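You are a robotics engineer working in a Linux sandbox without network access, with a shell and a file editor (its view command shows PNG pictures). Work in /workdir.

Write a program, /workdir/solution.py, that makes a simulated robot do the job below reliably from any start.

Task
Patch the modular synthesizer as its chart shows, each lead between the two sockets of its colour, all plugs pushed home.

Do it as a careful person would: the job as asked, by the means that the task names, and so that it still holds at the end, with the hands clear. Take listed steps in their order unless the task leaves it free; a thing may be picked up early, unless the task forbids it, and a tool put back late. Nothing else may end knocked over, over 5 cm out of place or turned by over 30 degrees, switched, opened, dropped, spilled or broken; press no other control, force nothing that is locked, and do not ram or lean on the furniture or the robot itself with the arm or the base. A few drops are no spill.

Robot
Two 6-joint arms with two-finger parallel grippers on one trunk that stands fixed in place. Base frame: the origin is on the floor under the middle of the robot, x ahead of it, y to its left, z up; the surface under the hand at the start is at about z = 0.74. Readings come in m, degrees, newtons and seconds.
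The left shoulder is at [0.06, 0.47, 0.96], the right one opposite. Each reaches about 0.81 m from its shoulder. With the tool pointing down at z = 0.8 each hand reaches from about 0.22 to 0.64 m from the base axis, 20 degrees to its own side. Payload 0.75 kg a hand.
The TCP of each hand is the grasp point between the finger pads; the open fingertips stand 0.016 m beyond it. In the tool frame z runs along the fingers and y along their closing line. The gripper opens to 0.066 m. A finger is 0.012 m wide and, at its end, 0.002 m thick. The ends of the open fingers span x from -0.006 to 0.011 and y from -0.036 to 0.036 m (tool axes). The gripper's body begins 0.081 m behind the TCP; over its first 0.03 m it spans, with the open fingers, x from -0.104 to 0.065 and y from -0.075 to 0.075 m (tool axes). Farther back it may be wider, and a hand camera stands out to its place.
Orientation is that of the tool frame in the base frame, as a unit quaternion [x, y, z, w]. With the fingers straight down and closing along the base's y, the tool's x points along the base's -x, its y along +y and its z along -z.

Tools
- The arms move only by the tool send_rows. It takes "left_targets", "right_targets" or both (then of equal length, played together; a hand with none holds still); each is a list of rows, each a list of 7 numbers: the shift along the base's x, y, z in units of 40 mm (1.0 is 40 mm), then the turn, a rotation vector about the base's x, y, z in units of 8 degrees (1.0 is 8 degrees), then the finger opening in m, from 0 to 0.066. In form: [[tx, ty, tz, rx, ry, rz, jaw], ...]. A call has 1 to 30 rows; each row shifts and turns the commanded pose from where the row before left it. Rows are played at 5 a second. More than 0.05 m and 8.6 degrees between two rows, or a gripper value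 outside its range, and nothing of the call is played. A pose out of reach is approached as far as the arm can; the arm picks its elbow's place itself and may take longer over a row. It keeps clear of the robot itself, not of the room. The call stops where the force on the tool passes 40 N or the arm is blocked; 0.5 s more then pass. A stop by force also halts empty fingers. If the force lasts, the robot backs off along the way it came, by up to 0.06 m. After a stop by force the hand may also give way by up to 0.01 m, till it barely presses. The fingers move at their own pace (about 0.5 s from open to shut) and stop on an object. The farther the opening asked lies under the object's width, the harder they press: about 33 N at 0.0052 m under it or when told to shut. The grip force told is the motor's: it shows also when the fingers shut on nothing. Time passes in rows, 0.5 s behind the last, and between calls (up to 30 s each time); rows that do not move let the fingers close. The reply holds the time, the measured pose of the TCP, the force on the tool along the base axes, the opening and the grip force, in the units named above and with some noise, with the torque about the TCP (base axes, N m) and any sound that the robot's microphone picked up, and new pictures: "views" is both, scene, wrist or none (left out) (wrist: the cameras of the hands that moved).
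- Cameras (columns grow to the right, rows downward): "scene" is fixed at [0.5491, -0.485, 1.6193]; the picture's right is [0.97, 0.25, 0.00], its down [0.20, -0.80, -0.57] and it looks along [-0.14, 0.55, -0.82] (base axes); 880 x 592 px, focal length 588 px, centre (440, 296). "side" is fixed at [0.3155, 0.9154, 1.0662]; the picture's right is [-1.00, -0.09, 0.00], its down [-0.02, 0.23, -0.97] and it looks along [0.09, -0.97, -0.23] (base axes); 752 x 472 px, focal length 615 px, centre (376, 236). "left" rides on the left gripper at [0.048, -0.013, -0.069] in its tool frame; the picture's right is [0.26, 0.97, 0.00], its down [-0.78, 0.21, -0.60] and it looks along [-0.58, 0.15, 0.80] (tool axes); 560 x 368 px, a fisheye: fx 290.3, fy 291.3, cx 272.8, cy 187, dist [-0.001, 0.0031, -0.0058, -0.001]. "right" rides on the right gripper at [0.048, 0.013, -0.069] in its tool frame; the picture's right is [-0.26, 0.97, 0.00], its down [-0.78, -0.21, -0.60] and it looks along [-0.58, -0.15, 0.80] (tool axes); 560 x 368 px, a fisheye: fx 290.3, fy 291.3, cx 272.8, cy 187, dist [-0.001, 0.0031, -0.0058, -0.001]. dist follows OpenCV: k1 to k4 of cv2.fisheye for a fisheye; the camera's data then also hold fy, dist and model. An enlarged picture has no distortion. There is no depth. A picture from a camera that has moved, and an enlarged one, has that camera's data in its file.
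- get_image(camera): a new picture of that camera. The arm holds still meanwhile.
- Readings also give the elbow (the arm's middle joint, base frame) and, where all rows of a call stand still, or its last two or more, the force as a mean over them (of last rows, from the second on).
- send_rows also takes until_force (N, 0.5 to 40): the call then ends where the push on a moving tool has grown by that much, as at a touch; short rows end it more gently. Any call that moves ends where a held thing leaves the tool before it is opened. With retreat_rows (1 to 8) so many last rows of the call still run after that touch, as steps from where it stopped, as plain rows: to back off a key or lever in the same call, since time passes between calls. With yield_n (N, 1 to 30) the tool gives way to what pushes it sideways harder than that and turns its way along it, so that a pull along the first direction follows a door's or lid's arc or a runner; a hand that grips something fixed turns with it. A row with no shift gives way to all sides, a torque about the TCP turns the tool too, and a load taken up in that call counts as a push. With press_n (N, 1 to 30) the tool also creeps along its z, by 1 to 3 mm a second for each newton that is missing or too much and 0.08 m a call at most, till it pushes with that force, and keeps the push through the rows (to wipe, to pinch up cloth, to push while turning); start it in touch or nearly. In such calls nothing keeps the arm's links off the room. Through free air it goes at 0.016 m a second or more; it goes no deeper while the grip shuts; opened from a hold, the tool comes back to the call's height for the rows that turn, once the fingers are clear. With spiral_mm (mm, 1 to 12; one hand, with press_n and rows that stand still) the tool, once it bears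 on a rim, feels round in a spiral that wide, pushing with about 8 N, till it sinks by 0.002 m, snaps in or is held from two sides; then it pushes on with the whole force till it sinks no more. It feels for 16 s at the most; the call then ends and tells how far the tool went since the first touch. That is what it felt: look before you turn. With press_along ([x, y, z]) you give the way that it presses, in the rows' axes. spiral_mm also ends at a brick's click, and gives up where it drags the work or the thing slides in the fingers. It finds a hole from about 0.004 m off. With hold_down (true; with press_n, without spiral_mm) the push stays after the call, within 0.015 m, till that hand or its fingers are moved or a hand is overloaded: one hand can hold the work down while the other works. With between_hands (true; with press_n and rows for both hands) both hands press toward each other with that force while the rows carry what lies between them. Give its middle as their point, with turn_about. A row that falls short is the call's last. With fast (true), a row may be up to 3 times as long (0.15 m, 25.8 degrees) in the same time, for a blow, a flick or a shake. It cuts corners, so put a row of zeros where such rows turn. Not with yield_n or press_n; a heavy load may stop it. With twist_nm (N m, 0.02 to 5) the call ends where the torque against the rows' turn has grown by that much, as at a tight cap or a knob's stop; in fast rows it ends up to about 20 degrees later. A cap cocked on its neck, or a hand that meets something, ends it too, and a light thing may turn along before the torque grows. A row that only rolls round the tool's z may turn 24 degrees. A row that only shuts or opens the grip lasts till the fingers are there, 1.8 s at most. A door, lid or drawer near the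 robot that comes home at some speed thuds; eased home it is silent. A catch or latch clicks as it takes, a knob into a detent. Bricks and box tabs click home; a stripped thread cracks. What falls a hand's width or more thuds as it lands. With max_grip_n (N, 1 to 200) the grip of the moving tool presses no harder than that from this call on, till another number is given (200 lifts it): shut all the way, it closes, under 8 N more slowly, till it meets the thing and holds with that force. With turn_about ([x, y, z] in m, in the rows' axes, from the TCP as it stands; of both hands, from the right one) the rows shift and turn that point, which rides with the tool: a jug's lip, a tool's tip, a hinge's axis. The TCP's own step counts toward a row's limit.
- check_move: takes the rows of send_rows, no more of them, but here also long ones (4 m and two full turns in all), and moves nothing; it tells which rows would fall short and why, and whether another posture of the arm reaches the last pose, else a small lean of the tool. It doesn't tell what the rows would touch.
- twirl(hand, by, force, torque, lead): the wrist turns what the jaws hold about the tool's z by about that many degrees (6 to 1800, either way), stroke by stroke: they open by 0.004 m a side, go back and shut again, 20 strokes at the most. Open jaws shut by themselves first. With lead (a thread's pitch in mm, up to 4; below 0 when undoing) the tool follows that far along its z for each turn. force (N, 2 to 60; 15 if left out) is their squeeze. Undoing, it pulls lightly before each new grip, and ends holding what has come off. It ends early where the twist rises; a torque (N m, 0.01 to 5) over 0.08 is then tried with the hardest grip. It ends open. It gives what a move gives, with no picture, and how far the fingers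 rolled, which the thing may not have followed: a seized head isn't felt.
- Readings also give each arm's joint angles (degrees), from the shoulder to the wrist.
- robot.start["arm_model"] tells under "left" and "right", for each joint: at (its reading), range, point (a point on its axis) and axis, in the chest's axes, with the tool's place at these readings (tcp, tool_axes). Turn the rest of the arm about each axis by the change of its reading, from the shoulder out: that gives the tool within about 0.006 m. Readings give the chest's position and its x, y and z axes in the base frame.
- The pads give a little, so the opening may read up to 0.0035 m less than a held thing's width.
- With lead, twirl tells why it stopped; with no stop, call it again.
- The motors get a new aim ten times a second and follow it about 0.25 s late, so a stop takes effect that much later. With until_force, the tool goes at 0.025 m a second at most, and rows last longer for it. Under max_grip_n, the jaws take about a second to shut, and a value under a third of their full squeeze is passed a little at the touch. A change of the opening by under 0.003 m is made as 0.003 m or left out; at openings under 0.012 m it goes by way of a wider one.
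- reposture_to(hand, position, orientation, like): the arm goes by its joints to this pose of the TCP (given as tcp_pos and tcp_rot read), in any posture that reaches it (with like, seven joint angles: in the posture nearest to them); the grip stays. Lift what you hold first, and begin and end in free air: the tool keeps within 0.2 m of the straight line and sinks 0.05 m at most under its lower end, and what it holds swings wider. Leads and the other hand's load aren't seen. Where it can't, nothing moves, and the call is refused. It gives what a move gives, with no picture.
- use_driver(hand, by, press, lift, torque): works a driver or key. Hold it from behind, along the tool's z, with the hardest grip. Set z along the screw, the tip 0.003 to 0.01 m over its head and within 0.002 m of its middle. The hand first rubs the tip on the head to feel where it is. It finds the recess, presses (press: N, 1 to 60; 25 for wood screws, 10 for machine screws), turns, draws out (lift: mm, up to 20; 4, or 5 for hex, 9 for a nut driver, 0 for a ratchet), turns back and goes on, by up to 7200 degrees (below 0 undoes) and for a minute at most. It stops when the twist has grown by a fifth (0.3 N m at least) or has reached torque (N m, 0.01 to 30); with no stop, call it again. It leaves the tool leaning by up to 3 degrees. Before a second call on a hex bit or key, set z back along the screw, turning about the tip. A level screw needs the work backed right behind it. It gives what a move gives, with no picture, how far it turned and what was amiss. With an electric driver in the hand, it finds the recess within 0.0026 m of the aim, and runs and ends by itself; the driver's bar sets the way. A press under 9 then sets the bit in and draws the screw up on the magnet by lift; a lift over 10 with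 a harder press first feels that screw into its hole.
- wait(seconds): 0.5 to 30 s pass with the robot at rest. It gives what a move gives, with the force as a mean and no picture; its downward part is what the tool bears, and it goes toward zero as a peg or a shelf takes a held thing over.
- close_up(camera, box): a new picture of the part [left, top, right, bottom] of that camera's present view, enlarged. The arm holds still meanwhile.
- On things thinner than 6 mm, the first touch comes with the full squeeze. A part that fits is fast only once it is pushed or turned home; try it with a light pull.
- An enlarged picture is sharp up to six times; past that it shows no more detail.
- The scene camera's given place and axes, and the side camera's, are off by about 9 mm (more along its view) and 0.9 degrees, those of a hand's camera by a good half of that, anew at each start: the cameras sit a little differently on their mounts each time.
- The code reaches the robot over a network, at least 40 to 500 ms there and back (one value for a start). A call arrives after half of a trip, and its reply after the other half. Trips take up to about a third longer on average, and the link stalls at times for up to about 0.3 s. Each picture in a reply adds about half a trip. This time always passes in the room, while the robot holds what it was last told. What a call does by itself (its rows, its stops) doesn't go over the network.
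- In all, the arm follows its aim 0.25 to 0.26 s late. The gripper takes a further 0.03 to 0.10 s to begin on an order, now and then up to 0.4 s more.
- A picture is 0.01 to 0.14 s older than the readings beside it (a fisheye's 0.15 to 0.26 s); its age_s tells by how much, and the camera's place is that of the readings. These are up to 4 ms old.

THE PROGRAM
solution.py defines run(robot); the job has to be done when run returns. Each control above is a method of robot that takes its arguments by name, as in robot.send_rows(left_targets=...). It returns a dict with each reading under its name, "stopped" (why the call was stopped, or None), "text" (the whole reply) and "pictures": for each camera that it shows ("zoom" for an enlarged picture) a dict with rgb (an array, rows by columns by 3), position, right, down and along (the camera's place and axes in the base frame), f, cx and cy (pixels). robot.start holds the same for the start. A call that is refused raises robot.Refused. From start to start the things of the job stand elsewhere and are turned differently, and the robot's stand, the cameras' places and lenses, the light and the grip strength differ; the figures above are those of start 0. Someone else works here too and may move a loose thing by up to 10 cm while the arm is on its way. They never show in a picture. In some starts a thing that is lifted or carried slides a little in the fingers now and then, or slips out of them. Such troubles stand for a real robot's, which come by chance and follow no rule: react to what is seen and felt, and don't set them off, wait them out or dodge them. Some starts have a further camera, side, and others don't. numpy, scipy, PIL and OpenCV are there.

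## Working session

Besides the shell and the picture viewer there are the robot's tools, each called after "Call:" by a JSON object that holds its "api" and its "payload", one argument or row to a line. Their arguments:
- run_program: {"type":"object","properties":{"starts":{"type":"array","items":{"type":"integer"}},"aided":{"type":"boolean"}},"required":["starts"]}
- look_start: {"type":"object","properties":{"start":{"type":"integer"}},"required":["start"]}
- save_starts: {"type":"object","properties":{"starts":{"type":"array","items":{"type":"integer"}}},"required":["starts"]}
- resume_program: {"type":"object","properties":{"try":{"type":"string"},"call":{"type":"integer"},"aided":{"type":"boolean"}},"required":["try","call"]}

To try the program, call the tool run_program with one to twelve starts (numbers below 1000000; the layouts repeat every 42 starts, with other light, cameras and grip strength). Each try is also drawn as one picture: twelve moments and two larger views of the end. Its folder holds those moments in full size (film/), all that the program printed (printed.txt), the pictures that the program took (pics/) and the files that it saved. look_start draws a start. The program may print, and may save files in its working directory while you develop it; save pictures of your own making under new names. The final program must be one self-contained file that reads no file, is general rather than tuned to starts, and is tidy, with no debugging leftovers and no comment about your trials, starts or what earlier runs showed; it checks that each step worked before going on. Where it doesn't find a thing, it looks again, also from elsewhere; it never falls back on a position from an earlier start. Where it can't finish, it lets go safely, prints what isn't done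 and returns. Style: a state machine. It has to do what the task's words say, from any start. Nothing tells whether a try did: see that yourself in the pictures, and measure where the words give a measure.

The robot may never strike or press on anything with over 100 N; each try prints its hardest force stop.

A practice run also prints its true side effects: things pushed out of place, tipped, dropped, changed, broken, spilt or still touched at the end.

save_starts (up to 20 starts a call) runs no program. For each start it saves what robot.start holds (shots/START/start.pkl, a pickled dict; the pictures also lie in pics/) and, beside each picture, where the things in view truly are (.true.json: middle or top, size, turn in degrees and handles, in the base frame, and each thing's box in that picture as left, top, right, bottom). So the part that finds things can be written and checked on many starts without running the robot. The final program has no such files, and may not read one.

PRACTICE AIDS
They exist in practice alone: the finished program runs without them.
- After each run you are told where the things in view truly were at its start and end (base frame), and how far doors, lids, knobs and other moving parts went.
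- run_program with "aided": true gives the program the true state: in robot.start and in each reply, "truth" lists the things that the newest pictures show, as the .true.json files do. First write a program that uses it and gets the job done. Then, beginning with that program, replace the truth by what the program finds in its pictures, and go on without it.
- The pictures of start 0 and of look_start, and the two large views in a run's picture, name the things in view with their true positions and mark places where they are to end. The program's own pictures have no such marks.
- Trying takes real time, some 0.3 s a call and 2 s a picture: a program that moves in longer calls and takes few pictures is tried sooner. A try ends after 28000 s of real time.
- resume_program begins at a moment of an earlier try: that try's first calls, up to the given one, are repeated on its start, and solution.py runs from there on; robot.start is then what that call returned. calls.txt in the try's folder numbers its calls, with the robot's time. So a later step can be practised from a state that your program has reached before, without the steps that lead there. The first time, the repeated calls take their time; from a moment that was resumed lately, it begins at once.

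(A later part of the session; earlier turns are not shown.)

```bash
cd /workdir && cat src/h_room.py
```

```text
CORD_LENGTH, CORD_BEND = 0.25, 0.027
ARCH_HALF, ARCH_HEIGHT = 0.02, 0.135
FINGER_SPHERES, CAMERA_SPHERE = 12, 22


def hand_spheres(name, opening):
    """The gripper as spheres (x, y, z, radius) in the tool frame, the fingers first."""
    spheres = []
    for back, side in itertools.product((0.004, 0.012, 0.022, 0.036, 0.054, 0.075), (1, -1)):
        radius = 0.0045 + 0.22 * back
        spheres.append((FINGER_X, side * (opening / 2 + 0.2 * back), FINGER_TIP - back, radius))
    spheres += [(0, y, -0.1, 0.026) for y in np.linspace(-0.054, 0.054, 5)]
    spheres += [(0, 0, z, 0.038) for z in (-0.135, -0.17, -0.2)]
    spheres += [(-0.087, 0, -0.117, 0.03), (-0.05, 0, -0.125, 0.022), (0.05, -0.013 * SIDE[name], -0.074, 0.019)]
    return np.array(spheres)


def body(hand, q, opening=None):
    """Gripper, forearm and held plug at these joint angles, as sphere centres in the base frame and radii."""
    elbow, wrist, pose = hand.arm.links(q)
    spheres = hand_spheres(hand.name, hand.width if opening is None else opening)
    centres = spheres[:, :3] @ np.swapaxes(pose.R, -1, -2) + pose.p[..., None, :]
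    forearm = elbow[..., None, :] + np.linspace(0, 0.8, 5)[:, None] * (wrist - elbow)[..., None, :]
    return np.concatenate([centres, forearm], -2), np.r_[spheres[:, 3], np.full(5, 0.042)]


def without_fingers(spheres):
    return spheres[0][..., FINGER_SPHERES:, :], spheres[1][FINGER_SPHERES:]


def beads(start, end, count, radius):
    """A row of spheres between two points."""
    return start[..., None, :] + np.linspace(0, 1, count)[:, None] * (end - start)[..., None, :], np.full(count, radius)


def hanging_spot(plug):
    """About where the front of the other plug's barrel hangs when only this one is held."""
    half_bend = np.arccos(np.clip(plug.z[..., 2:], -1, 1)) / 2
    drop = CORD_LENGTH + 0.012 + PLUG_BACK - 2 * CORD_BEND * (1 - np.cos(half_bend))
    return plug.ahead(-PLUG_BACK).p - 2 * CORD_BEND * np.sin(half_bend) * unit(plug.z * (1, 1, 0)) - drop * UP


def cord_end(plug):
    """The point behind a plug from which its cord can go any way."""
    return plug.ahead(-PLUG_BACK - CORD_BEND).p


def cord_slack(one, another):
    return CORD_LENGTH - 2 * CORD_BEND - length(cord_end(one) - cord_end(another))


def wrapping(plug, far_end):
    """Millimetres by which the cord's far end lies where the cord would double back round a plug held by its barrel."""
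    x, y, z = np.moveaxis(((far_end - plug.p)[..., None, :] @ plug.R)[..., 0, :], -1, 0)
    return 1000 * over(np.minimum(z + 0.04, x + 0.04 - 0.6 * np.abs(y)))


def drooping(plug):
    """Faults of a plug from which its lead hangs: if it points down, the cord falls past it and may wind round it."""
    return 30 * over(-0.2 - plug.z[..., 2])


def gap_between(a, b):
    """The least distance between two sets of spheres."""
    squares = (a[0] ** 2).sum(-1)[..., :, None] + (b[0] ** 2).sum(-1)[..., None, :] - 2 * a[0] @ np.swapaxes(b[0], -1, -2)
    return (np.sqrt(over(squares)) - a[1][:, None] - b[1]).min((-1, -2))


def lack(gap, wanted):
    """Millimetres by which a gap falls short."""
    return 1000 * over(wanted - gap)


def fence_gaps(panel, spheres, pairs, half_width, height):
    """Each sphere's distance to the nearest of upright walls that stand on the panel between pairs of sockets."""
    points = panel.local(spheres[0])
    starts, ends = (np.array([SOCKETS[pair[k]][:2] for pair in pairs]) for k in (0, 1))
    flat, chords = points[..., :2], ends - starts
    ahead, spans = flat @ chords.T - (starts * chords).sum(1), (chords ** 2).sum(1) + 1e-12
    along = np.clip(ahead / spans, 0, 1)
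    squares = ((starts ** 2).sum(1) - 2 * flat @ starts.T + along * (along * spans - 2 * ahead)).min(-1) + (flat ** 2).sum(-1)
    return box_gaps(np.stack([np.sqrt(over(squares)) - half_width, points[..., 2] - height], -1)) - spheres[1]


def box_gaps(beyond):
    """Signed distance to a box from how far a point lies beyond its faces along each axis."""
    return length(over(beyond)) - over(-beyond.max(-1))


class Room:
    """What the hands keep clear of: the furniture, the synthesizer, its chart, and the leads that are patched."""

    def __init__(self):
        self.panel = None
        self.chart = None
        self.seated = {}

    def blocks(self):
        """Boxes as (frame, low corner, high corner)."""
        base = Pose(np.zeros(3), np.eye(3))
        blocks = [(base, (-1, -2, 0), (2, 2, TABLE_Z)), (base, (-1, -2, 0), (0.18, 2, 0.835)),
                  (base, (-1, -0.15, 0), (0.09, 0.15, 2))]
        blocks += [(base, (-0.1, y - 0.06, 0), (0.13, y + 0.06, 1.0)) for y in (0.47, -0.47)]
        if self.panel:
            blocks += [(self.panel, (-0.085, -0.152, -0.1), (0.147, 0.152, 0.003)),
                       (self.panel, (0.08, -0.13, 0), (0.112, 0.13, 0.03))]
        return blocks + ([(self.chart, *CHART_BOX)] if self.chart else [])

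    def arches(self):
        """The pairs of sockets over which a cord stands."""
        return [(a, b) for a, b in itertools.combinations(sorted(self.seated), 2) if self.seated[a] == self.seated[b]]

    def gap(self, spheres):
        """The least distance from a set of spheres to the hard things in the room."""
        gaps = []
        for frame, low, high in self.blocks():
            inside = frame.local(spheres[0])
            gaps.append(box_gaps(np.maximum(low - inside, inside - high)) - spheres[1])
        if self.seated:
            gaps.append(fence_gaps(self.panel, spheres, list(zip(self.seated, self.seated)), BARREL_RADIUS, PLUG_BACK))
        return np.min(gaps, axis=(0, -1))

    def hides(self, point, eye):
        """Whether a hard thing lies between the eye and a point."""
        return self.gap(beads(eye, point + 0.01 * unit(eye - point), 60, 0.0)) < -0.004

    def faults(self, spheres, margin):
        """Millimetres of missing clearance; cords give way, so those to cords count less."""
        faults, arches = lack(self.gap(spheres), margin), self.arches()
        if arches:
            faults = faults + 0.3 * lack(fence_gaps(self.panel, spheres, arches, ARCH_HALF, ARCH_HEIGHT).min(-1), margin)
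        return faults


def minimise(cost, low, high, count=600, rounds=6, start=None):
    """Search a box of parameters; cost(rows) gives each row's faults and its dislike. Returns the best row and its faults."""
    low, high = np.array(low, float), np.array(high, float)
    rows = CHANCE.uniform(low, high, (2 * count, len(low)))
    if start is not None:
        rows[0] = start
    for step in range(rounds + 1):
        faults, dislike = cost(rows)
        order = np.argsort(faults + dislike)[:count // 20]
        if step == rounds:
            return rows[order[0]], float(faults[order[0]]), float(dislike[order[0]])
        parents = np.repeat(rows[order], 19, axis=0)
        rows = np.vstack([rows[order], parents + CHANCE.normal(size=parents.shape) * (high - low) * 0.1 * 0.6 ** step])
        rows = np.clip(rows, low, high)


class Planner:
    """Finds routes that keep the arms off the room and each other, and the lead slack and free."""

    def __init__(self, hands, room):
        self.hands, self.room = hands, room
        self.anchor = None

    def faults(self, postures, moving, margin=0.025, plugs_clear=None):
        """Millimetres of missing clearance for arrays of postures of both hands."""
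        bodies = {hand: body(hand, q) for hand, q in postures.items()}
        faults = 2 * lack(gap_between(*bodies.values()), margin + 0.005)
        for hand in moving:
            faults = faults + self.room.faults(bodies[hand], margin)
        plugs = {hand: hand.arm.forward(q) @ hand.held for hand, q in postures.items() if hand.hold}
        for hand, plug in plugs.items():
            shape = beads(plug.ahead(PIN_LENGTH).p, plug.ahead(-PLUG_BACK).p, 3, 0.007)
            other = next(bodies[other] for other in bodies if other is not hand)
            faults = faults + lack(gap_between(shape, other), 0.015)
            if hand in (plugs_clear or moving):
                faults = faults + self.room.faults(shape, 0.012)
        ends = list(plugs.values()) + ([self.anchor] if self.anchor else [])
        if len(ends) == 2:
            slack = cord_slack(*ends)
            faults = faults + lack(slack, 0.012) + (0.2 * lack(-slack, -0.06) if len(plugs) == 2 else 0)
            faults = faults + sum(0.3 * wrapping(plug, cord_end(end)) for (hand, plug), end in zip(plugs.items(), ends[::-1])
                                  if hand.hold == "barrel")
            cord = beads(*np.broadcast_arrays(*map(cord_end, ends)), 8, 0.002)
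        elif plugs:
            cord = beads(cord_end(ends[0]), hanging_spot(ends[0]) - PIN_LENGTH * UP, 10, 0.01)
            faults = faults + 0.5 * self.room.faults(cord, 0.01) + drooping(ends[0])
        else:
            return faults
        for hand, spheres in bodies.items():
            faults = faults + 0.5 * lack(gap_between(cord, without_fingers(spheres) if hand.hold else spheres), 0 if hand.hold else 0.02)
        return faults

    def routes(self, goals):
        """Joint routes for the hands that have goals: curves bent away from whatever is in the way."""
        t = np.linspace(0, 1, 21)[:, None]
        bends = np.c_[t * (1 - t) ** 2, t ** 2 * (1 - t)] * 6.75

        def curves(rows):
            pulls = rows.reshape(len(rows), len(goals), 2, 6)
            return {hand: hand.q + t * (goal - hand.q) + bends @ pulls[:, k] for k, (hand, goal) in enumerate(goals.items())}

        def cost(rows):
            moving = curves(rows)
            faults = self.faults({hand: moving.get(hand, hand.q) for hand in self.hands}, goals)
            faults = faults + sum(hand.arm.strain(q, margin=8) for hand, q in moving.items())
            excused = np.maximum(faults[:, :1] * (1 - t.T) ** 3, faults[:, -1:] * t.T ** 3)
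            return over(faults - excused).max(1) + over(faults - excused).mean(1), 4 * length(rows)

        best = np.zeros(12 * len(goals))
        faults = cost(best[None])[0][0]
        for span, count, enough in ((0.25, 120, 3), (0.5, 120, 4), (0.8, 240, 12)):
            if faults > enough:
                limit = np.tile(vec(1, 1, 1, 1.5, 1.5, 1.5) * span, 2 * len(goals))
                best, faults, _ = minimise(cost, -limit, limit, count=count, rounds=7, start=best)
        return {hand: curve[0] for hand, curve in curves(best[None]).items()}, faults
```

```bash
cd /workdir && cat src/i_plans.py; cat exp.py devlog.py dev.py ed.py
```

```text
HOVER = 0.085
SAFE_X = 0.31  # a lead hangs no nearer than this, so that it would fall on the table
GRIP_SPOT = {"pin": 0.018, "barrel": -0.02}  # along the plug
PICK_OPENING = {"pin": 0.018, "barrel": 0.025}
LEANS = vec(24, 27, 30, 34, 38, 42)
CANT = 18


def grip_on(part, lean):
    """A plug held by its pin or its barrel, in the tool frame; `lean` is the angle of its axis from the tool's z toward x."""
    depth = 0.007 + (part == "barrel") * 0.003 * np.cos(np.radians(lean))
    return Pose(vec(FINGER_X, 0, FINGER_TIP) - np.multiply.outer(depth, UP), rot_y(np.radians(lean))).ahead(-GRIP_SPOT[part])


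def off_the_ground(goal, plug, part):
    """A tool's goal at a lying plug, drawn back so that the fingertips stay above what the plug lies on."""
    corners = [(FINGER_X + x, y * (PICK_OPENING[part] / 2 + 0.001), FINGER_TIP) for x in (-0.006, 0.006) for y in (-1, 1)]
    ground = min(plug.ahead(-BARREL_LENGTH / 2).p[2] - BARREL_RADIUS, plug.ahead(PIN_LENGTH).p[2] - TIP_RADIUS)
    return goal.ahead(-over(ground + 0.0005 - goal.spread(np.array(corners))[..., 2].min(-1)) / np.maximum(-goal.z[..., 2], 0.3))


def swivelled(held, degrees):
    """A held plug after it has turned between the fingers."""
    return nudged(Pose(np.zeros(3), np.eye(3)), vec(0, 0, 0, 0, math.radians(degrees), 0), vec(FINGER_X, 0, FINGER_TIP - 0.008)) @ held


def following(goal, expected, seen):
    """A tool's goal at an expected plug, moved along to where the plug is seen."""
    spin = turn_onto(expected.z, seen.z)
    return Pose(seen.p + spin @ (goal.p - expected.p), spin @ goal.R)


def catching(hand, plug, lean):
    """A tool's pose at a hanging plug's barrel, canted so that the cord passes between a finger and the gripper's body."""
    spot = GRIP_SPOT["barrel"]
    canted = Pose(plug.ahead(spot).p, plug.R @ rot_x(math.radians(CANT * SIDE[hand.name]))).ahead(-spot)
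    return canted @ grip_on("barrel", lean).inverse()


def before(goal, plug, back):
    """A catching tool's pose drawn back and up from the hanging plug, which takes it away from the cord."""
    return goal.shifted(back * (plug.R[..., 0] + 0.6 * UP))


def near_any(points, spots, reach):
    """How many of the spots lie near each point, counting less with distance."""
    return sum(ramp(length(points - spot), reach, 0) for spot in spots)


def lean_of(held):
    return np.degrees(np.arctan2(held.z[..., 0], held.z[..., 2]))


def effort(hand, q):
    """Dislike of a posture for its distance from the present one and from a relaxed wrist."""
    return length(q - hand.q) + 0.7 * length(q[..., 3:] - (0, 1.1, 0))


def wrenching(plug, way):
    """Dislike of a cord that leads off this way from a held plug, for how it would turn the plug in the fingers."""
    return 2 * np.abs((way * plug.R[..., 0]).sum(-1)) + 3 * over((way * plug.z).sum(-1) + 0.3)


def tool_axes(heading, tilt, roll):
    return tool(heading, tilt) @ rot_z(np.radians(roll))


def bearing(hand, point):
    return heading_of(point - hand.arm.shoulder)


def within_reach(hand, pose):
    """The pose, drawn in toward the shoulder as far as the arm needs."""
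    poses = pose.shifted(np.linspace(0, 0.25, 26)[:, None] * unit((hand.arm.shoulder - pose.p) * (1, 1, 0)))
    return pose.shifted(poses.p[hand.arm.strain(hand.arm.posture(poses), 8).argmin()] - pose.p)


def plan_view(hand, target, distance, turned=0, tilt=0, roll=0):
    """A reachable pose, tilted further if need be, from which the hand's camera sees the target beyond its fingertips."""
    for tilt in range(tilt, 60, 5):
        axes = tool_axes(bearing(hand, target) + turned, tilt, roll)
        pose = Pose(target - axes @ (distance * unit(vec(-0.2, 0, 1)) + hand.mount.p), axes)
        if hand.arm.strain(hand.arm.posture(pose), 10) == 0:
            return pose
    return None


def plan_pick(room, sight, hand, plug, part):
    """The tool's pose for taking a lying plug by its pin or barrel, with the plan's faults and dislike."""
    heading, tilt, spot = heading_of(plug.z), degrees_between(-UP, plug.z), GRIP_SPOT[part]
    sweep = plane_points(Pose((FINGER_X, 0, FINGER_TIP - 0.004), np.eye(3)), 0.006, 0.016, 0.003).reshape(-1, 3)

    def goals(rows):
        way, lean, cant, skew = np.where(rows[..., 0] < 0, -1, 1), rows[..., 1], rows[..., 2], rows[..., 3]
        frame = Pose(plug.ahead(spot).p, tool_axes(heading + skew, tilt, cant + 90 * (1 + way))).ahead(-spot)
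        return frame @ grip_on(part, way * (90 - lean)).inverse()

    def cost(rows):
        deep = goals(rows)
        goal, faults = off_the_ground(deep, plug, part), 0
        for back in (0.055, 0):
            q = hand.arm.posture(goal.ahead(-back))
            spheres = body(hand, q, PICK_OPENING[part])
            faults = faults + 2 * hand.arm.strain(q, 12) + room.faults(without_fingers(spheres), 0.012)
        shallowness = 1000 * length(goal.p - deep.p)
        faults = faults + lack(room.gap(spheres), -0.003) + 4 * over(shallowness - 4)
        awkwardness = (((rows[:, 1:] - (5, 0, 0)) / (20, 15, 8)) ** 2).sum(1)
        return faults, 0.3 * effort(hand, q) + 0.5 * shallowness + awkwardness + 30 * sight.clutter(goal.spread(sweep)).mean(-1)

    best, faults, dislike = minimise(cost, (-1, -35, -35, -22), (1, 45, 35, 22), count=300)
    return goals(best), faults, dislike


def plan_pass(planner, giver, taker, lean, tried):
    """Poses of both tools at which the taker can grip the free part of the giver's plug, and the plan's faults.

    The taker grips a barrel at the given lean, with the cord leaving on the side away from its camera.
    Its wrist keeps away from the places that were tried in vain.
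    """
    room, anchor = planner.room, planner.anchor

    def goals(rows):
        frames = [Pose(rows[..., :3], tool_axes(rows[..., 3], rows[..., 4], rows[..., k])) for k in (5, 6)]
        grip = grip_on("barrel", lean) if giver.hold == "pin" else grip_on("pin", np.sign(rows[..., 7]) * 70 + 40 * rows[..., 7])
        return frames[0] @ giver.held.inverse(), frames[1] @ grip.inverse(), frames[1]

    def cost(rows):
        give, take, plug = goals(rows)
        q = {giver: giver.arm.posture(give), taker: taker.arm.posture(take)}
        giving, taking = body(giver, q[giver]), body(taker, q[taker], 0.028)
        faults = sum(hand.arm.strain(q[hand]) + hand.arm.strain(hand.arm.posture(pose.ahead(-0.055)), 8)
                     for hand, pose in ((giver, give), (taker, take)))
        faults += room.faults(giving, 0.02) + room.faults(taking, 0.02)
        faults += lack(gap_between(without_fingers(giving), taking), 0.02) + lack(gap_between(giving, without_fingers(taking)), 0.02)
        view = beads((take @ taker.mount).p, plug.ahead(-BARREL_LENGTH / 2).p, 6, 0.004)
        faults += lack(gap_between(view, giving if giver.hold == "pin" else without_fingers(giving)), 0.006)
        dislike = effort(giver, q[giver]) + 0.5 * effort(taker, q[taker]) + 0.25 * lack(gap_between(giving, taking), 0.006)
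        dislike += 4 * near_any(take.ahead(-Arm.HAND).p, tried, 0.15)
        if anchor:
            slack, way = cord_slack(plug, anchor), unit(cord_end(anchor) - cord_end(plug))
            faults += lack(slack, 0.025)
            dislike += 0.03 * lack(-slack, -0.07) + wrenching(give @ giver.held, way)
            cord = beads(cord_end(plug), np.broadcast_to(cord_end(anchor), plug.p.shape), 8, 0.002)
        else:
            spot, way = hanging_spot(plug), -UP
            cord = beads(cord_end(plug), spot - PIN_LENGTH * UP, 8, 0.01)
            faults += 0.5 * room.faults(cord, 0.03) + lack(spot[:, 0], SAFE_X) + drooping(plug)
        dislike += 0.1 * sum(lack(gap_between(cord, without_fingers(spheres)), 0.005) for spheres in (giving, taking))
        if giver.hold == "pin":
            faults += 40 * over(0.3 + (way * plug.R[..., 0]).sum(-1)) + 0.3 * wrapping(plug, cord_end(anchor))
        else:
            dislike += 2 * np.abs((give.R[..., 1] * unit(view[0][:, 0] - view[0][:, -1])).sum(-1)) + ((np.abs(rows[:, 7]) - 0.6) / 0.5) ** 2
        return faults, dislike

    low, high = (anchor.p - (0.22, 0.22, -0.08), anchor.p + (0.1, 0.22, 0.28)) if anchor else ((0.22, -0.3, 1.05), (0.5, 0.3, 1.3))
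    best, faults, _ = minimise(cost, (*low, -200, 0, -200, -200, -1), (*high, 200, 140, 200, 200, 1), count=1000, rounds=8)
    return *goals(best)[:2], faults


def plan_catch(planner, holder, catcher, lean, onward, tried):
    """The holder's pose, the plug that hangs from it (turned as it is to be caught), and the plan's faults.

    The catcher's posture is to be near the one that it goes on to, its wrist away from the places tried in vain.
    """
    room = planner.room

    def goals(rows):
        plug = Pose(rows[..., :3], tool_axes(rows[..., 3], rows[..., 4], rows[..., 5]))
        return plug @ holder.held.inverse(), Pose(hanging_spot(plug), tool(rows[..., 6]))

    def cost(rows):
        hold, hanging = goals(rows)
        q = holder.arm.posture(hold)
        holding, cord = body(holder, q), beads(cord_end(hold @ holder.held), hanging.ahead(PIN_LENGTH).p, 10, 0.005)
        faults = holder.arm.strain(q, 12) + room.faults(holding, 0.03) + room.faults(cord, 0.035)
        faults += lack(hanging.p[:, 0], SAFE_X - 0.01) + lack(gap_between(cord, without_fingers(holding)), 0.01)
        for back, beyond in ((0.1, 0), (0, 0.02), (0, 0)):
            catch = before(catching(catcher, hanging, lean), hanging, back).shifted(beyond * unit(hanging.p - catcher.arm.shoulder))
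            q_catch = catcher.arm.posture(catch)
            spheres = body(catcher, q_catch, OPEN)
            faults += catcher.arm.strain(q_catch) + room.faults(spheres, 0.03) + lack(gap_between(holding, spheres), 0.04)
        dislike = effort(holder, q) + length(q_catch - onward) + 3 * (hanging.p[:, 2] - PANEL_Z)
        return faults, dislike + 4 * near_any(catch.ahead(-Arm.HAND).p, tried, 0.15)

    ahead = bearing(catcher, room.panel.p)
    best, faults, _ = minimise(cost, (0.22, -0.35, 1.05, -200, 80, -200, ahead - 120), (0.58, 0.35, 1.35, 200, 140, 200, ahead + 120),
                               count=1000, rounds=8)
    return *goals(best), faults


def over_socket(panel, socket, heading, height):
    """A plug upright over a socket, the front of its barrel at that height."""
    return Pose(panel.world(SOCKETS[socket]) + height * UP, tool(heading, 0))


class Seating:
    """How well a hand can put a plug into a socket, for arrays of grips and of the tool's headings."""

    def __init__(self, room, hand, socket, held=None, heading=None):
        self.panel, self.spot, self.crowdings = room.panel, room.panel.world(SOCKETS[socket]), {}
        held = held or grip_on("barrel", LEANS[:, None])
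        self.heading = bearing(hand, self.spot) + np.arange(-120, 121, 8) if heading is None else heading
        self.postures = [hand.arm.posture(over_socket(room.panel, socket, self.heading, height) @ held.inverse())
                         for height in (HOVER, 0)]
        self.spheres = body(hand, self.postures[1], 0.014)
        self.faults = sum(hand.arm.strain(q, 12) for q in self.postures) + lack(room.gap(without_fingers(self.spheres)), 0.008)
        self.awkwardness = ((lean_of(held) - 24) / 7) ** 2 + 0.5 * length(self.postures[1][..., 3:] - (0, 1.1, 0))

    def crowding(self, pair):
        """How much a cord over that pair of sockets is in the way; it may catch on the camera above all."""
        if pair not in self.crowdings:
            lens = self.spheres[0][..., CAMERA_SPHERE, :]
            gaps, view = (fence_gaps(self.panel, spheres, [pair], ARCH_HALF, ARCH_HEIGHT)
                          for spheres in (self.spheres, beads(lens, self.spot, 5, 0.0)))
            self.crowdings[pair] = (0.5 * lack(gaps[..., CAMERA_SPHERE], 0.012) + 0.07 * lack(gaps[..., CAMERA_SPHERE], 0.04)
                                    + 0.1 * lack(gaps.min(-1), 0.012) + 0.15 * lack(view.min(-1), 0.005))
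        return self.crowdings[pair]

    def dislike(self, arches, far_end=None):
        """Dislike among these cords, with the lead's own cord going to a far end that should not lie behind the hand."""
        dislike = self.awkwardness + sum(self.crowding(pair) for pair in arches)
        if far_end is None:
            return dislike
        way = far_end - self.spot
        return dislike + 10 * over(0.3 - np.cos(np.radians(self.heading) - np.arctan2(way[..., 1], way[..., 0])))

    def cost(self, arches, far_end=None):
        return 2 * self.faults + self.dislike(arches, far_end)


def plan_order(room, hands, pairs):
    """All ways to go on with these pairs of sockets, as (cost of all that is left, pair, hand, sockets in order)."""
    seatings = {(hand, socket): Seating(room, hand, socket) for hand in hands for pair in pairs for socket in pair}

    @functools.lru_cache(None)
    def ways(left):
        arches, found = room.arches() + [pair for pair in pairs if pair not in left], []
        for pair, hand in itertools.product(left, hands):
            later = min((way[0] for way in ways(left - {pair})), default=0)
            for first, second in (pair, pair[::-1]):
                if second not in room.seated:
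                    cost = seatings[hand, second].cost(arches, room.panel.world(SOCKETS[first])).min()
                    cost += 0 if first in room.seated else seatings[hand, first].cost(arches).min()
                    found.append((later + cost, pair, hand, (first, second)))
        return found

    return ways(frozenset(pairs))


def plan_insertion(planner, hand, helper, socket, shunned):
    """The heading for the inserting tool and, where the helper holds the lead's other plug, its place meanwhile."""
    room, spot = planner.room, planner.room.panel.world(SOCKETS[socket])

    def waiting(rows):
        return Pose(spot + rows[..., 1:4], tool_axes(rows[..., 4], rows[..., 5], rows[..., 6]))

    def cost(rows):
        seating = Seating(room, hand, socket, hand.held, rows[:, 0])
        faults, dislike = seating.faults, sum(4 * ramp(np.abs(rows[:, 0] - heading), 25, 0) for heading in shunned)
        if not helper.hold:
            return faults, dislike + seating.dislike(room.arches(), planner.anchor.p)
        wait = waiting(rows)
        q_wait, plug = helper.arm.posture(wait), wait @ helper.held
        faults = faults + helper.arm.strain(q_wait) + 0.3 * lack(plug.p[:, 0], SAFE_X - 0.04)
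        for q in seating.postures:
            faults = faults + planner.faults({hand: q, helper: q_wait}, [helper], margin=0.03, plugs_clear=[helper])
        dislike = dislike + 0.7 * effort(helper, q_wait) + 0.05 * lack(cord_end(plug)[:, 2], PANEL_Z + 0.12)
        dislike = dislike + wrenching(plug, unit(spot + 0.1 * UP - cord_end(plug)))
        return faults, dislike + seating.dislike(room.arches(), cord_end(plug))

    ahead, aside = bearing(hand, spot), bearing(helper, spot)
    best, faults, _ = minimise(cost, (ahead - 120, -0.27, -0.27, 0.06, aside - 90, -10, -120),
                               (ahead + 120, 0.2, 0.27, 0.28, aside + 90, 110, 120), count=800, rounds=8)
    return best[0], waiting(best), faults
from devlog import *
def push(rig,hand,pose,pivot,force,across,along,radial,heading):
    torques=hand.arm.torques(hand.q,hand.plug.p,-force*UP)
    load=torques/hand.STIFFNESS+0.8*np.clip(2*torques,-1,1)*hand.DEAD_BAND
    aims=list(np.linspace(hand.q+hand.slack*hand.DEAD_BAND,hand.arm.posture(pose)+load,4))
    f=compass(heading); l=compass(heading+90); r=compass(bearing(hand,pivot))
    n=12
    for k in range(1,n+1):
        a=math.sin(math.tau*k/6); b=math.sin(math.tau*k/12)
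        T=turn(np.radians(across*a*f+along*b*l))
        aims.append(hand.arm.posture(Pose(pivot+T@(pose.p-pivot)+radial*b*r,T@pose.R))+load)
    rig.send({hand:hand.steps(np.array(aims)).tolist()+hand.still(2)})
    hand.slack=(aims[-1]-hand.q)/hand.DEAD_BAND
def trial(robot,run,n,across,along,radial,forces=(18,22,25,28,28,30)):
    j,state=restore(robot,run,n)
    lead=j.lead; hand=lead.inserter; socket=j.open_sockets()[0]; spot=lead.standing.world(SOCKETS[socket])
    up=hand.pose.shifted((spot-hand.plug.ahead(-0.02).p)*(1,1,0))
    def show(tag): print(tag,fmt((hand.plug.p-spot)*1e3),fmt(hand.force),'tilt',fmt(np.degrees(hand.plug.z[:2])),j.rig.snaps-s0)
    s0=j.rig.snaps; show('start')
    for force in forces:
        push(j.rig,hand,up.shifted((hand.pose.p-up.p)*UP),spot,force,across,along,radial,lead.heading); show(force)
        if j.rig.snaps>s0: break
    j.rig.go(hand,hand.pose); j.let_go(hand,0.03); plug,merit=j.standing_plug(); print('after',fmt((plug.p-spot)*1e3),merit)
"dev only: logs every plug fit with an overlay"
import dev, os, copy
from dbg import *
LOG=[]; N=[0]; T0=time.time()
def snapshot(s):
    h=s.hand; return dict(cam=copy.copy(s.camera),hand=NS(name=h.name,pose=h.pose,width=h.width,gains=h.gains,hold=h.hold))
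_init=Sight.__init__
def init(s,camera,hand,colour,other=None,floor=0.0):
    _init(s,camera,hand,colour,other,floor); N[0]+=1; s.n=N[0]; s.depth=0; s.im=bright(camera.rgb[:,:,::-1]).copy(); s.colour=colour
    os.makedirs('ov',exist_ok=True); s.rec=snapshot(s)|dict(colour=colour,calls=[],n=s.n,floor=floor,other=other and NS(pose=other.pose,width=other.width)); flush(s)
def flush(s):
    cv2.imwrite(f'ov/{s.n:03d}.jpg',s.im); pickle.dump(s.rec,open(f'ov/{s.n:03d}.pkl','wb'))
Sight.__init__=init
def wrap(name):
    f=getattr(Sight,name)
    def g(s,*a,**k):
        s.depth+=1
        try: r=f(s,*a,**k)
        finally: s.depth-=1
        if s.depth==0:
            s.rec['calls'].append((name,a,k,r))
            if a and isinstance(a[0],Pose): draw_plug(s.im,s.camera,a[0],(255,120,0))
            for p,m in (r if isinstance(r,list) else [r]): draw_plug(s.im,s.camera,p,(0,255,255) if m>0.3 else (0,0,255))
            cv2.putText(s.im,f'{s.hand.name} {name} '+('' if isinstance(r,list) else f'{r[1]:.2f}'),(5,16+20*len(s.rec['calls'])),0,0.6,(0,255,255),1); flush(s)
        return r
    setattr(Sight,name,g)
for n in('find','settle','lying'): wrap(n)
def peek(s,tag,cams=('scene','side')):
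    N[0]+=1; r=s.rig.robot; ims=[]
    for c,box in(('scene',[180,40,740,560]),('side',[130,0,620,440])):
        if c in r.start['pictures'] and c in cams: ims.append(bright(r.close_up(camera=c,box=box)['pictures']['zoom']['rgb'][:,:,::-1],0.6))
    for k,im in enumerate(ims):
        im=im.copy(); cv2.putText(im,tag,(5,36),0,0.6,(0,255,255),1); os.makedirs('pk',exist_ok=True); cv2.imwrite(f'pk/{N[0]:03d}{"ab"[k]}.jpg',im)
Job.peek=peek

import atexit,glob
class Tap:
    "counts and logs the calls"
    def __init__(s,robot,n=0): s._r=robot; s.n=n; s.start=robot.start; s.Refused=robot.Refused; s.log=[]; atexit.register(s.dump)
    def dump(s): pickle.dump(s.log,open('log.pkl','wb'))
    def __getattr__(s,name):
        f=getattr(s._r,name)
        def g(**k):
            r=f(**k); s.n+=1; s.log.append((s.n,name,k,{a:b for a,b in r.items() if a!='pictures'})); return r
        return g

def checkpoint(j,tag=''):
    r=j.rig.robot; j.rig.robot=None; os.makedirs('cp',exist_ok=True)
    pickle.dump((j,N[0],'side' in r.start['pictures'],tag,CHANCE.bit_generator.state),open(f'cp/{r.n}.pkl','wb')); j.rig.robot=r
def restore(robot,run,n):
    j,N[0],side,tag,CHANCE.bit_generator.state=pickle.load(open(sorted(glob.glob(f'/workdir/runs/{run}*/cp/{n}.pkl'))[-1],'rb'))
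    j.rig.robot=Tap(robot,n); j.rig.robot.start=dict(pictures={'scene':0}|({'side':0} if side else {})); CUR[:]=[j]; return j,getattr(j,tag)
CUR=[]; OPT=dict(peek=(),stop=None)
def fmt(v):
    if isinstance(v,np.ndarray): return '['+' '.join(f'{a:.0f}' if abs(a)>=100 else f'{a:.2f}' if np.abs(v).max()<=1.3 else f'{a:.1f}' for a in v.ravel())+']'
    return f'{v:.1f}' if isinstance(v,(float,np.floating)) else str(v)
def log(line):
    with open('notes.txt','a') as f: f.write(line+'\n')
def note(*a): log(f'   {N[0]:3d} '+' '.join(map(fmt,a)))
dev.note=note
dev.keep=lambda name,obj: pickle.dump(obj,open(name+'.pkl','wb'))
def step(j,state):
    name=state.__name__; r=j.rig.robot
    if name not in('decide','choose_lead'):
        checkpoint(j,name); log(f'{r.n} {name} {j.lead.colour if j.lead else ""} t={max([l[3].get("clock",0) for l in r.log[-4:]],default=0):.0f} real={time.time()-T0:.0f}')
    if OPT['stop'] and OPT['stop'](j,name): return None
    try: nxt=state()
    except Setback as e:
        log(f'!! {r.n} {name}: {e}'); peek(j,f'{r.n} {name} !'); r.dump(); raise
    if name in OPT['peek']: peek(j,f'{r.n} {name}')
    return nxt
Job.step=step
dev.DEV_CHART=[('purple',((2,0),(3,2))),('red',((0,0),(1,1))),('yellow',((0,1),(1,2))),('blue',((0,2),(2,2))),('white',((1,0),(3,1))),('orange',((2,1),(4,2))),('pink',((3,0),(4,1)))]
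dev.JOB_PATIENCE=14
def main(robot,resume=None,**opt):
    OPT.update(opt)
    if resume: j,state=restore(robot,*resume)
    else: j,state=Job(Tap(robot)),None
    try: j.run(state)
    finally:
        j.rig.robot.dump(); print('seated',len(j.room.seated),'setbacks',j.setbacks)
import sys,pickle,time,glob
for f in sorted(glob.glob('/workdir/src/[a-y]_*.py')): exec(compile(open(f).read(),f,'exec'),globals())
np.set_printoptions(suppress=True,precision=4,linewidth=170)
def sub(f,a,b):
    s=open(f).read(); assert s.count(a)==1,(f,a,s.count(a)); open(f,'w').write(s.replace(a,b))
def between(f,a,b,new):
    s=open(f).read(); i=s.index(a); j=s.index(b,i) if b else len(s); open(f,'w').write(s[:i]+new+s[j:])
```

```bash
cd /workdir && cat src/g_panel.py; cat pics.py sb.py t45.py t46.py
```

```text
# The panel's frame has its origin on the middle socket, x toward the knobs and z up.
TABLE_Z, PANEL_Z = 0.74, 0.816
COLUMN_PITCH, ROW_PITCH, RING_RADIUS, HOLE_RADIUS = 0.055, 0.05284, 0.008, 0.0037
SOCKETS = {(column, row): vec((1 - row) * ROW_PITCH, (2 - column) * COLUMN_PITCH, 0)
           for column in range(5) for row in range(3)}


def gray_of(camera):
    return cv2.cvtColor(camera.rgb, cv2.COLOR_RGB2GRAY)


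def ring_response(gray, step):
    """How much each spot of a top view looks like the middle of a bright socket ring on the dark panel."""
    n = int(0.0115 / step)
    rows, columns = np.mgrid[-n:n + 1, -n:n + 1] * step
    radius, angle = np.hypot(rows, columns), np.arctan2(rows, columns)
    light, contrasts = np.log(gray.astype(np.float32) + 12), []
    for k in range(6):
        sector = np.cos(angle - k * math.pi / 3) > 0.8
        ring, around = (((radius > low) & (radius < high) & sector).astype(np.float32)
                        for low, high in ((0.0045, 0.0076), (0.0086, 0.0114)))
        contrasts.append(cv2.filter2D(light, -1, ring / ring.sum() - around / around.sum()))
    return np.clip(np.mean(contrasts, 0) - np.std(contrasts, 0), 0, 1)


def summit(values):
    """The position, finer than a cell, and the height of a map's top; no height where it lies on the border."""
    i, j = np.unravel_index(values.argmax(), values.shape)
    if not (0 < i < values.shape[0] - 1 and 0 < j < values.shape[1] - 1):
        return vec(i, j), 0.0
    fine = [0.5 * (a - c) / min(a - 2 * b + c, -1e-9) for a, b, c in (values[i - 1:i + 2, j], values[i, j - 1:j + 2])]
    return vec(i, j) + fine, float(values[i, j])


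def solve_pose(camera, pose, points, pixels, sway=0.03, lean=0.1):
    """The pose near a guess that puts its points on the pixels, and each point's miss in pixels."""
    def moved(x):
        return Pose(pose.p + x[:3], turn(x[3:]) @ pose.R)

    def misses(x):
        return np.r_[(camera.project(moved(x).world(points)) - pixels).ravel(), x[:3] / sway, x[3:] / lean]

    best = least_squares(misses, np.zeros(6), loss="soft_l1", x_scale=[1e-3] * 3 + [1e-2] * 3)
    return moved(best.x), np.linalg.norm(best.fun[:-6].reshape(-1, 2), axis=1)


def find_rings(camera):
    """The panel's pose from a picture of all its sockets, and how many rings bear it out."""
    gray, step = gray_of(camera), 0.001
    points = plane_points(Pose((0.43, 0, PANEL_Z), np.eye(3)), 0.25, 0.4, step)
    votes = cv2.dilate(ring_response(camera.sample(gray, points), step), np.ones((9, 9)))
    votes, points = np.pad(np.minimum(votes, 0.45)[::3, ::3], 60), points[::3, ::3]
    grid, (height, width), best = np.array(list(SOCKETS.values())), points.shape[:2], -1
    for yaw, scale in itertools.product(np.radians(np.arange(-44, 45, 2)), np.linspace(0.92, 1.08, 5)):
        cells = 60 + np.round(grid @ rot_z(yaw).T * scale / (3 * step)).astype(int)
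        tally = sum(votes[i:i + height, j:j + width] for i, j, _ in cells)
        if tally.max() > best:
            best, middle = tally.max(), points[np.unravel_index(tally.argmax(), tally.shape)]
            pose = Pose(camera.pose.p + (middle - camera.pose.p) / scale, rot_z(yaw))
    return fit_rings(camera, pose, grid, (0.012, 0.005, 0.003))


def fit_rings(camera, pose, sockets, reaches, least=6, lean=0.1):
    """The panel's pose near a guess, from the rings of these sockets, and how many of them bear it out."""
    gray = gray_of(camera)
    for reach in reaches:
        found, pixels = [], []
        for socket in sockets:
            patch = plane_points(Pose(pose.world(socket), pose.R), reach + 0.012, reach + 0.012, 0.0005)
            place, strength = summit(ring_response(camera.sample(gray, patch), 0.0005)[24:-24, 24:-24])
            if strength > 0.12:
                found.append(socket)
                pixels.append(camera.project(pose.world(socket + np.r_[place * 0.0005 - reach, 0])))
        if len(found) < least:
            return pose, 0
        pose, misses = solve_pose(camera, pose, np.array(found), np.array(pixels), lean=lean)
    return pose, int((misses < 2).sum())


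def behind_plug(plug, eye, points):
    """Which of the points a plug hides from the eye."""
    centres = plug.ahead(np.linspace(PIN_LENGTH, -PLUG_BACK, 18)).p - eye
    radii = np.where(np.arange(18) < 7, PIN_RADIUS + 0.001, BARREL_RADIUS + 0.0015)
    return (length(np.cross(unit(points - eye)[:, None], centres)) < radii).any(1)


def trace_rings(sight, panel, sockets, plugs, pivot):
    """The panel's pose from the edges of the rings in a near view, and how many rings' worth of edge bear it out."""
    spokes = np.array([compass(angle) for angle in range(0, 360, 18)])
    rims = np.concatenate([SOCKETS[socket] + radius * spokes for socket in sockets for radius in (RING_RADIUS, HOLE_RADIUS)])
    shown = sight.visible(panel.world(rims))
    for plug in plugs:
        shown &= ~behind_plug(plug, sight.eye, panel.world(rims))
    if shown.sum() < 20:
        return panel, 0.0
    rims, tangents = rims[shown], np.resize(np.cross(UP, spokes), rims.shape)[shown] @ panel.R.T
    sigma, pixels_per_metre = vec(0.005, 0.005, 0.004, 0.012, 0.012, 0.02), sight.camera.focal[0] / norm(pivot - sight.eye)
    steps = np.array([(x, y, 0, 0, 0, 0) for x, y in itertools.product(np.linspace(-0.009, 0.009, 7), repeat=2)])
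    for reach, keep in ((0.002, 6), (0.001, 2), (0.0006, 1)):
        points = nudged(panel, steps, pivot).spread(rims)
        step, support = sight.edges.pull(panel.R, points, tangents, True, pivot, np.diag(sigma ** -2), steps,
                                         max(3, round(reach * pixels_per_metre)))
        order = np.argsort(-support.sum(1))[:keep]
        steps, rings = (steps + step)[order], support[order[0]].sum() / 40
    return nudged(panel, steps[0], pivot), rings


def solve_offsets(views, hands):
    """Find the joints' offsets that make all views of the level panel agree; returns the panel's pose.

    A view holds a hand, its joint readings and the panel's pose in its tool frame.
    """
    spread = np.tile((0.01, 0.015, 0.015, 0.04, 0.04, 0.04), len(hands))

    def panel_at(x):
        return Pose((x[0], x[1], PANEL_Z), rot_z(x[2]))

    def misses(x):
        panel, offsets, found = panel_at(x), x[3:].reshape(-1, 6), [x[3:] / spread]
        for hand, q, seen in views:
            there = hand.arm.forward(q + offsets[hands.index(hand)]) @ seen
            found += [(there.p - panel.p) / 0.0015, rotvec_of(there.R @ panel.R.T) / 0.005]
        return np.concatenate(found)

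    best = least_squares(misses, np.r_[0.43, np.zeros(2 + len(spread))], loss="soft_l1", f_scale=2).x
    for hand, offsets in zip(hands, best[3:].reshape(-1, 6)):
        hand.q, hand.offsets = hand.q + offsets - hand.offsets, offsets
        hand.pose = hand.arm.forward(hand.q)
    return panel_at(best)
import cv2,glob,sys
from mont import mont
# pics.py cols width run:ov:1-3,5 ...
fs=[]
for a in sys.argv[3:]:
    run,kind,rs=a.split(':'); r,_,s=run.partition('_'); d=sorted(glob.glob(f'runs/{r}_start{s or "*"}'))[-1]
    for x in rs.split(','):
        suffix=x[-1] if x[-1] in 'ab' else ''; x=x.rstrip('ab'); lo,_,hi=x.partition('-')
        for n in range(int(lo),int(hi or lo)+1): fs+=sorted(glob.glob(f'{d}/{kind}/{n:03d}{suffix}*.jpg'))
cv2.imwrite('v/m.png',mont([cv2.imread(f) for f in fs],int(sys.argv[1]),int(sys.argv[2]),labels=[f.split('/')[1][9:]+':'+f.split('/')[-1][:-4] for f in fs])); print(len(fs))
"sb.py RUN pattern [lines]: notes before each setback that matches"
import sys,glob,re
run,pat=sys.argv[1:3]; k=int(sys.argv[3]) if len(sys.argv)>3 else 99
for f in sorted(glob.glob(f'runs/{run}*/notes.txt')):
    L=open(f).read().split('\n')
    for i,l in enumerate(L):
        if l.startswith('!!') and re.search(pat,l):
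            j=i
            while not re.match(r'\d+ ',L[j]): j-=1
            print('==',f.split('/')[1],L[j]); print('\n'.join(x[:130] for x in L[max(j+1,i-k):i+1]))
import glob,re,sys,numpy as np
for f in sorted(glob.glob(f'runs/{sys.argv[1]}*/notes.txt')):
    for blk in re.split(r'\n(?=\d+ )',open(f).read()):
        h=blk.split('\n')[0].split()
        if h[1]!='catch': continue
        m=re.search(r'catch \S+ \[.*?\] \[(.*?)\] (\S+) (\S+)',blk); o=re.search(r'(\d+) hanging off by \[(.*?)\] \[(.*?)\]',blk)
        if not o: continue
        ax=np.array(o[3].split(),float); hd=np.radians(float(m[2])); fw=np.array([np.cos(hd),np.sin(hd),0]); lf=np.array([-np.sin(hd),np.cos(hd),0]); off=np.array(o[2].split(),float)
        print(f[14:-10].ljust(2),o[1],h[2][:3],'L' if 'left' in blk else 'R','lean',m[3][:2],f'tilt f{np.degrees(ax@fw):.0f} l{np.degrees(ax@lf):.0f} off f{off@fw:.0f} l{off@lf:.0f} z{off[2]:.0f}','w',blk.count('watch'),*['('+' '.join(f'{float(v):.0f}' for v in t.split())+')' for t in re.findall(r'take 0.0 \[(.*?)\]',blk)],*re.findall(r'held \w+ \[.*?\] (\S+)',blk),'FAIL' if '!!' in blk else '')
"pushes: table"
from dev import *
import re,sys
class Refused(Exception): pass
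for d in sorted(glob.glob(f'runs/{sys.argv[1]}*')):
    L=pickle.load(open(d+'/log.pkl','rb')); byn={n:(name,k,r) for n,name,k,r in L}
    T=open(d+'/notes.txt').read().split('\n')
    for i,l in enumerate(T):
        m=re.match(r'(\d+) push_home (\w+)',l)
        if not m: continue
        n=int(m[1]); j,*_=pickle.load(open(f'{d}/cp/{n}.pkl','rb')); h=j.lead.inserter; s=j.open_sockets()[0]
        P=[]; after=''
        for x in T[i+1:]:
            if not x.startswith('  '): break
            mm=re.search(r'push (\d+) \[(.*)\] (\d)',x)
            if mm: P.append((int(mm[1]),float(mm[2].split()[2]),int(mm[3])))
            if 'after' in x: after=x.split('after')[1]
        F=[byn[n+1+k][2][h.name+'_contact_force'] for k in range(len(P)) if n+1+k in byn]
        reach=norm((h.pose.p-h.arm.shoulder)[:2])
        print(d[9:],n,m[2][:4],h.name[0],s,f'r{reach:.2f} lean{lean_of(h.held):.0f} hd{(j.lead.heading-bearing(h,h.pose.p)):.0f} tilt{degrees_between(h.plug.z,-UP):.1f}','SNAP' if P and P[-1][2] else '----',' '.join(f'{z:.0f}/{f[2]:.0f}' for (a,z,c),f in zip(P,F)),'xy',[round(v) for v in F[-1][:2]] if F else '',after)
```

```bash
cd /workdir && for s in 2 4 6 8 7 16; do echo "== $s"; grep '^!!' runs/028_start$s/notes.txt | cut -c1-140; tail -1 runs/028_start$s/notes.txt; done; ls runs | tail -20; df -h /workdir | tail -1
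```

```text
== 2
!! 80 catch: the right hand does not get at the barrel
!! 275 push_home: stopped in row 4 (right hand): the force on the tool passed its limit at 40 N (the readings are from after the stop); the 
!! 289 push_home: the plug is not home
!! 311 push_home: the plug is not home
!! 595 catch: the left hand does not get at the barrel
!! 728 catch: the left hand does not get at the barrel
!! 747 catch: the left hand does not get at the barrel
!! 901 push_home: the plug is not home
!! 963 push_home: the plug is not home
987 finish blue t=1683 real=2409
== 4
!! 293 insert: the left hand did not arrive
!! 712 push_home: the plug is not home
!! 770 push_home: the plug is not home
794 finish blue t=1360 real=1862
== 6
!! 183 catch: the right hand does not get at the barrel
!! 486 pick: stopped in row 1 (left hand): the force on the tool passed its limit at 40 N (the readings are from after the stop); the comman
!! 537 catch: the left hand does not get at the barrel
!! 556 catch: the left hand does not get at the barrel
!! 576 catch: the left hand does not get at the barrel
!! 705 catch: the left hand missed the barrel
!! 879 hand_over: stopped in row 13 (left hand): the force on the tool passed its limit at 40 N (the readings are from after the stop); the 
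!! 905 find_hole: the socket cannot be seen
936 finish blue t=1708 real=2277
== 8
!! 91 catch: the right hand does not get at the barrel
!! 109 catch: the right hand does not get at the barrel
!! 293 push_home: the plug is not home
!! 596 push_home: the plug is not home
!! 855 hand_over: stopped in row 13 (left hand): the force on the tool passed its limit at 40 N (the readings are from after the stop); the 
!! 879 insert: the left hand did not arrive
!! 890 find_hole: the socket cannot be seen
923 finish blue t=1478 real=2050
== 7
!! 306 catch: the left hand does not get at the barrel
!! 562 push_home: the plug is not home
!! 661 catch: the left hand does not get at the barrel
!! 680 catch: the left hand does not get at the barrel
!! 703 catch: the left hand does not get at the barrel
!! 714 catch: the hanging plug is out of sight
719 lay_down yellow t=1167 real=1682
== 16
!! 179 catch: stopped in row 5 (left hand): the force on the tool passed its limit at 40 N (the readings are from after the stop); the comma
!! 228 find_hole: the pin does not find the hole
!! 391 find_hole: the pin does not find the hole
!! 448 find_hole: the pin does not find the hole
!! 502 find_hole: the pin does not find the hole
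!! 727 push_home: the plug is not home
!! 817 push_home: the plug is not home
!! 1052 push_home: the plug is not home
!! 1114 push_home: the plug is not home
!! 1134 push_home: the plug is not home
1136 recover blue t=1820 real=2690
025_start1
025_start2
025_start3
026_start1
026_start2
026_start3
026_start4
026_start5
026_start6
027_start2
027_start5
028_start16
028_start2
028_start4
028_start6
028_start7
028_start8
029_start7
030_start7
031_start7
/dev/vda        252G   12G   70G  14% /
```

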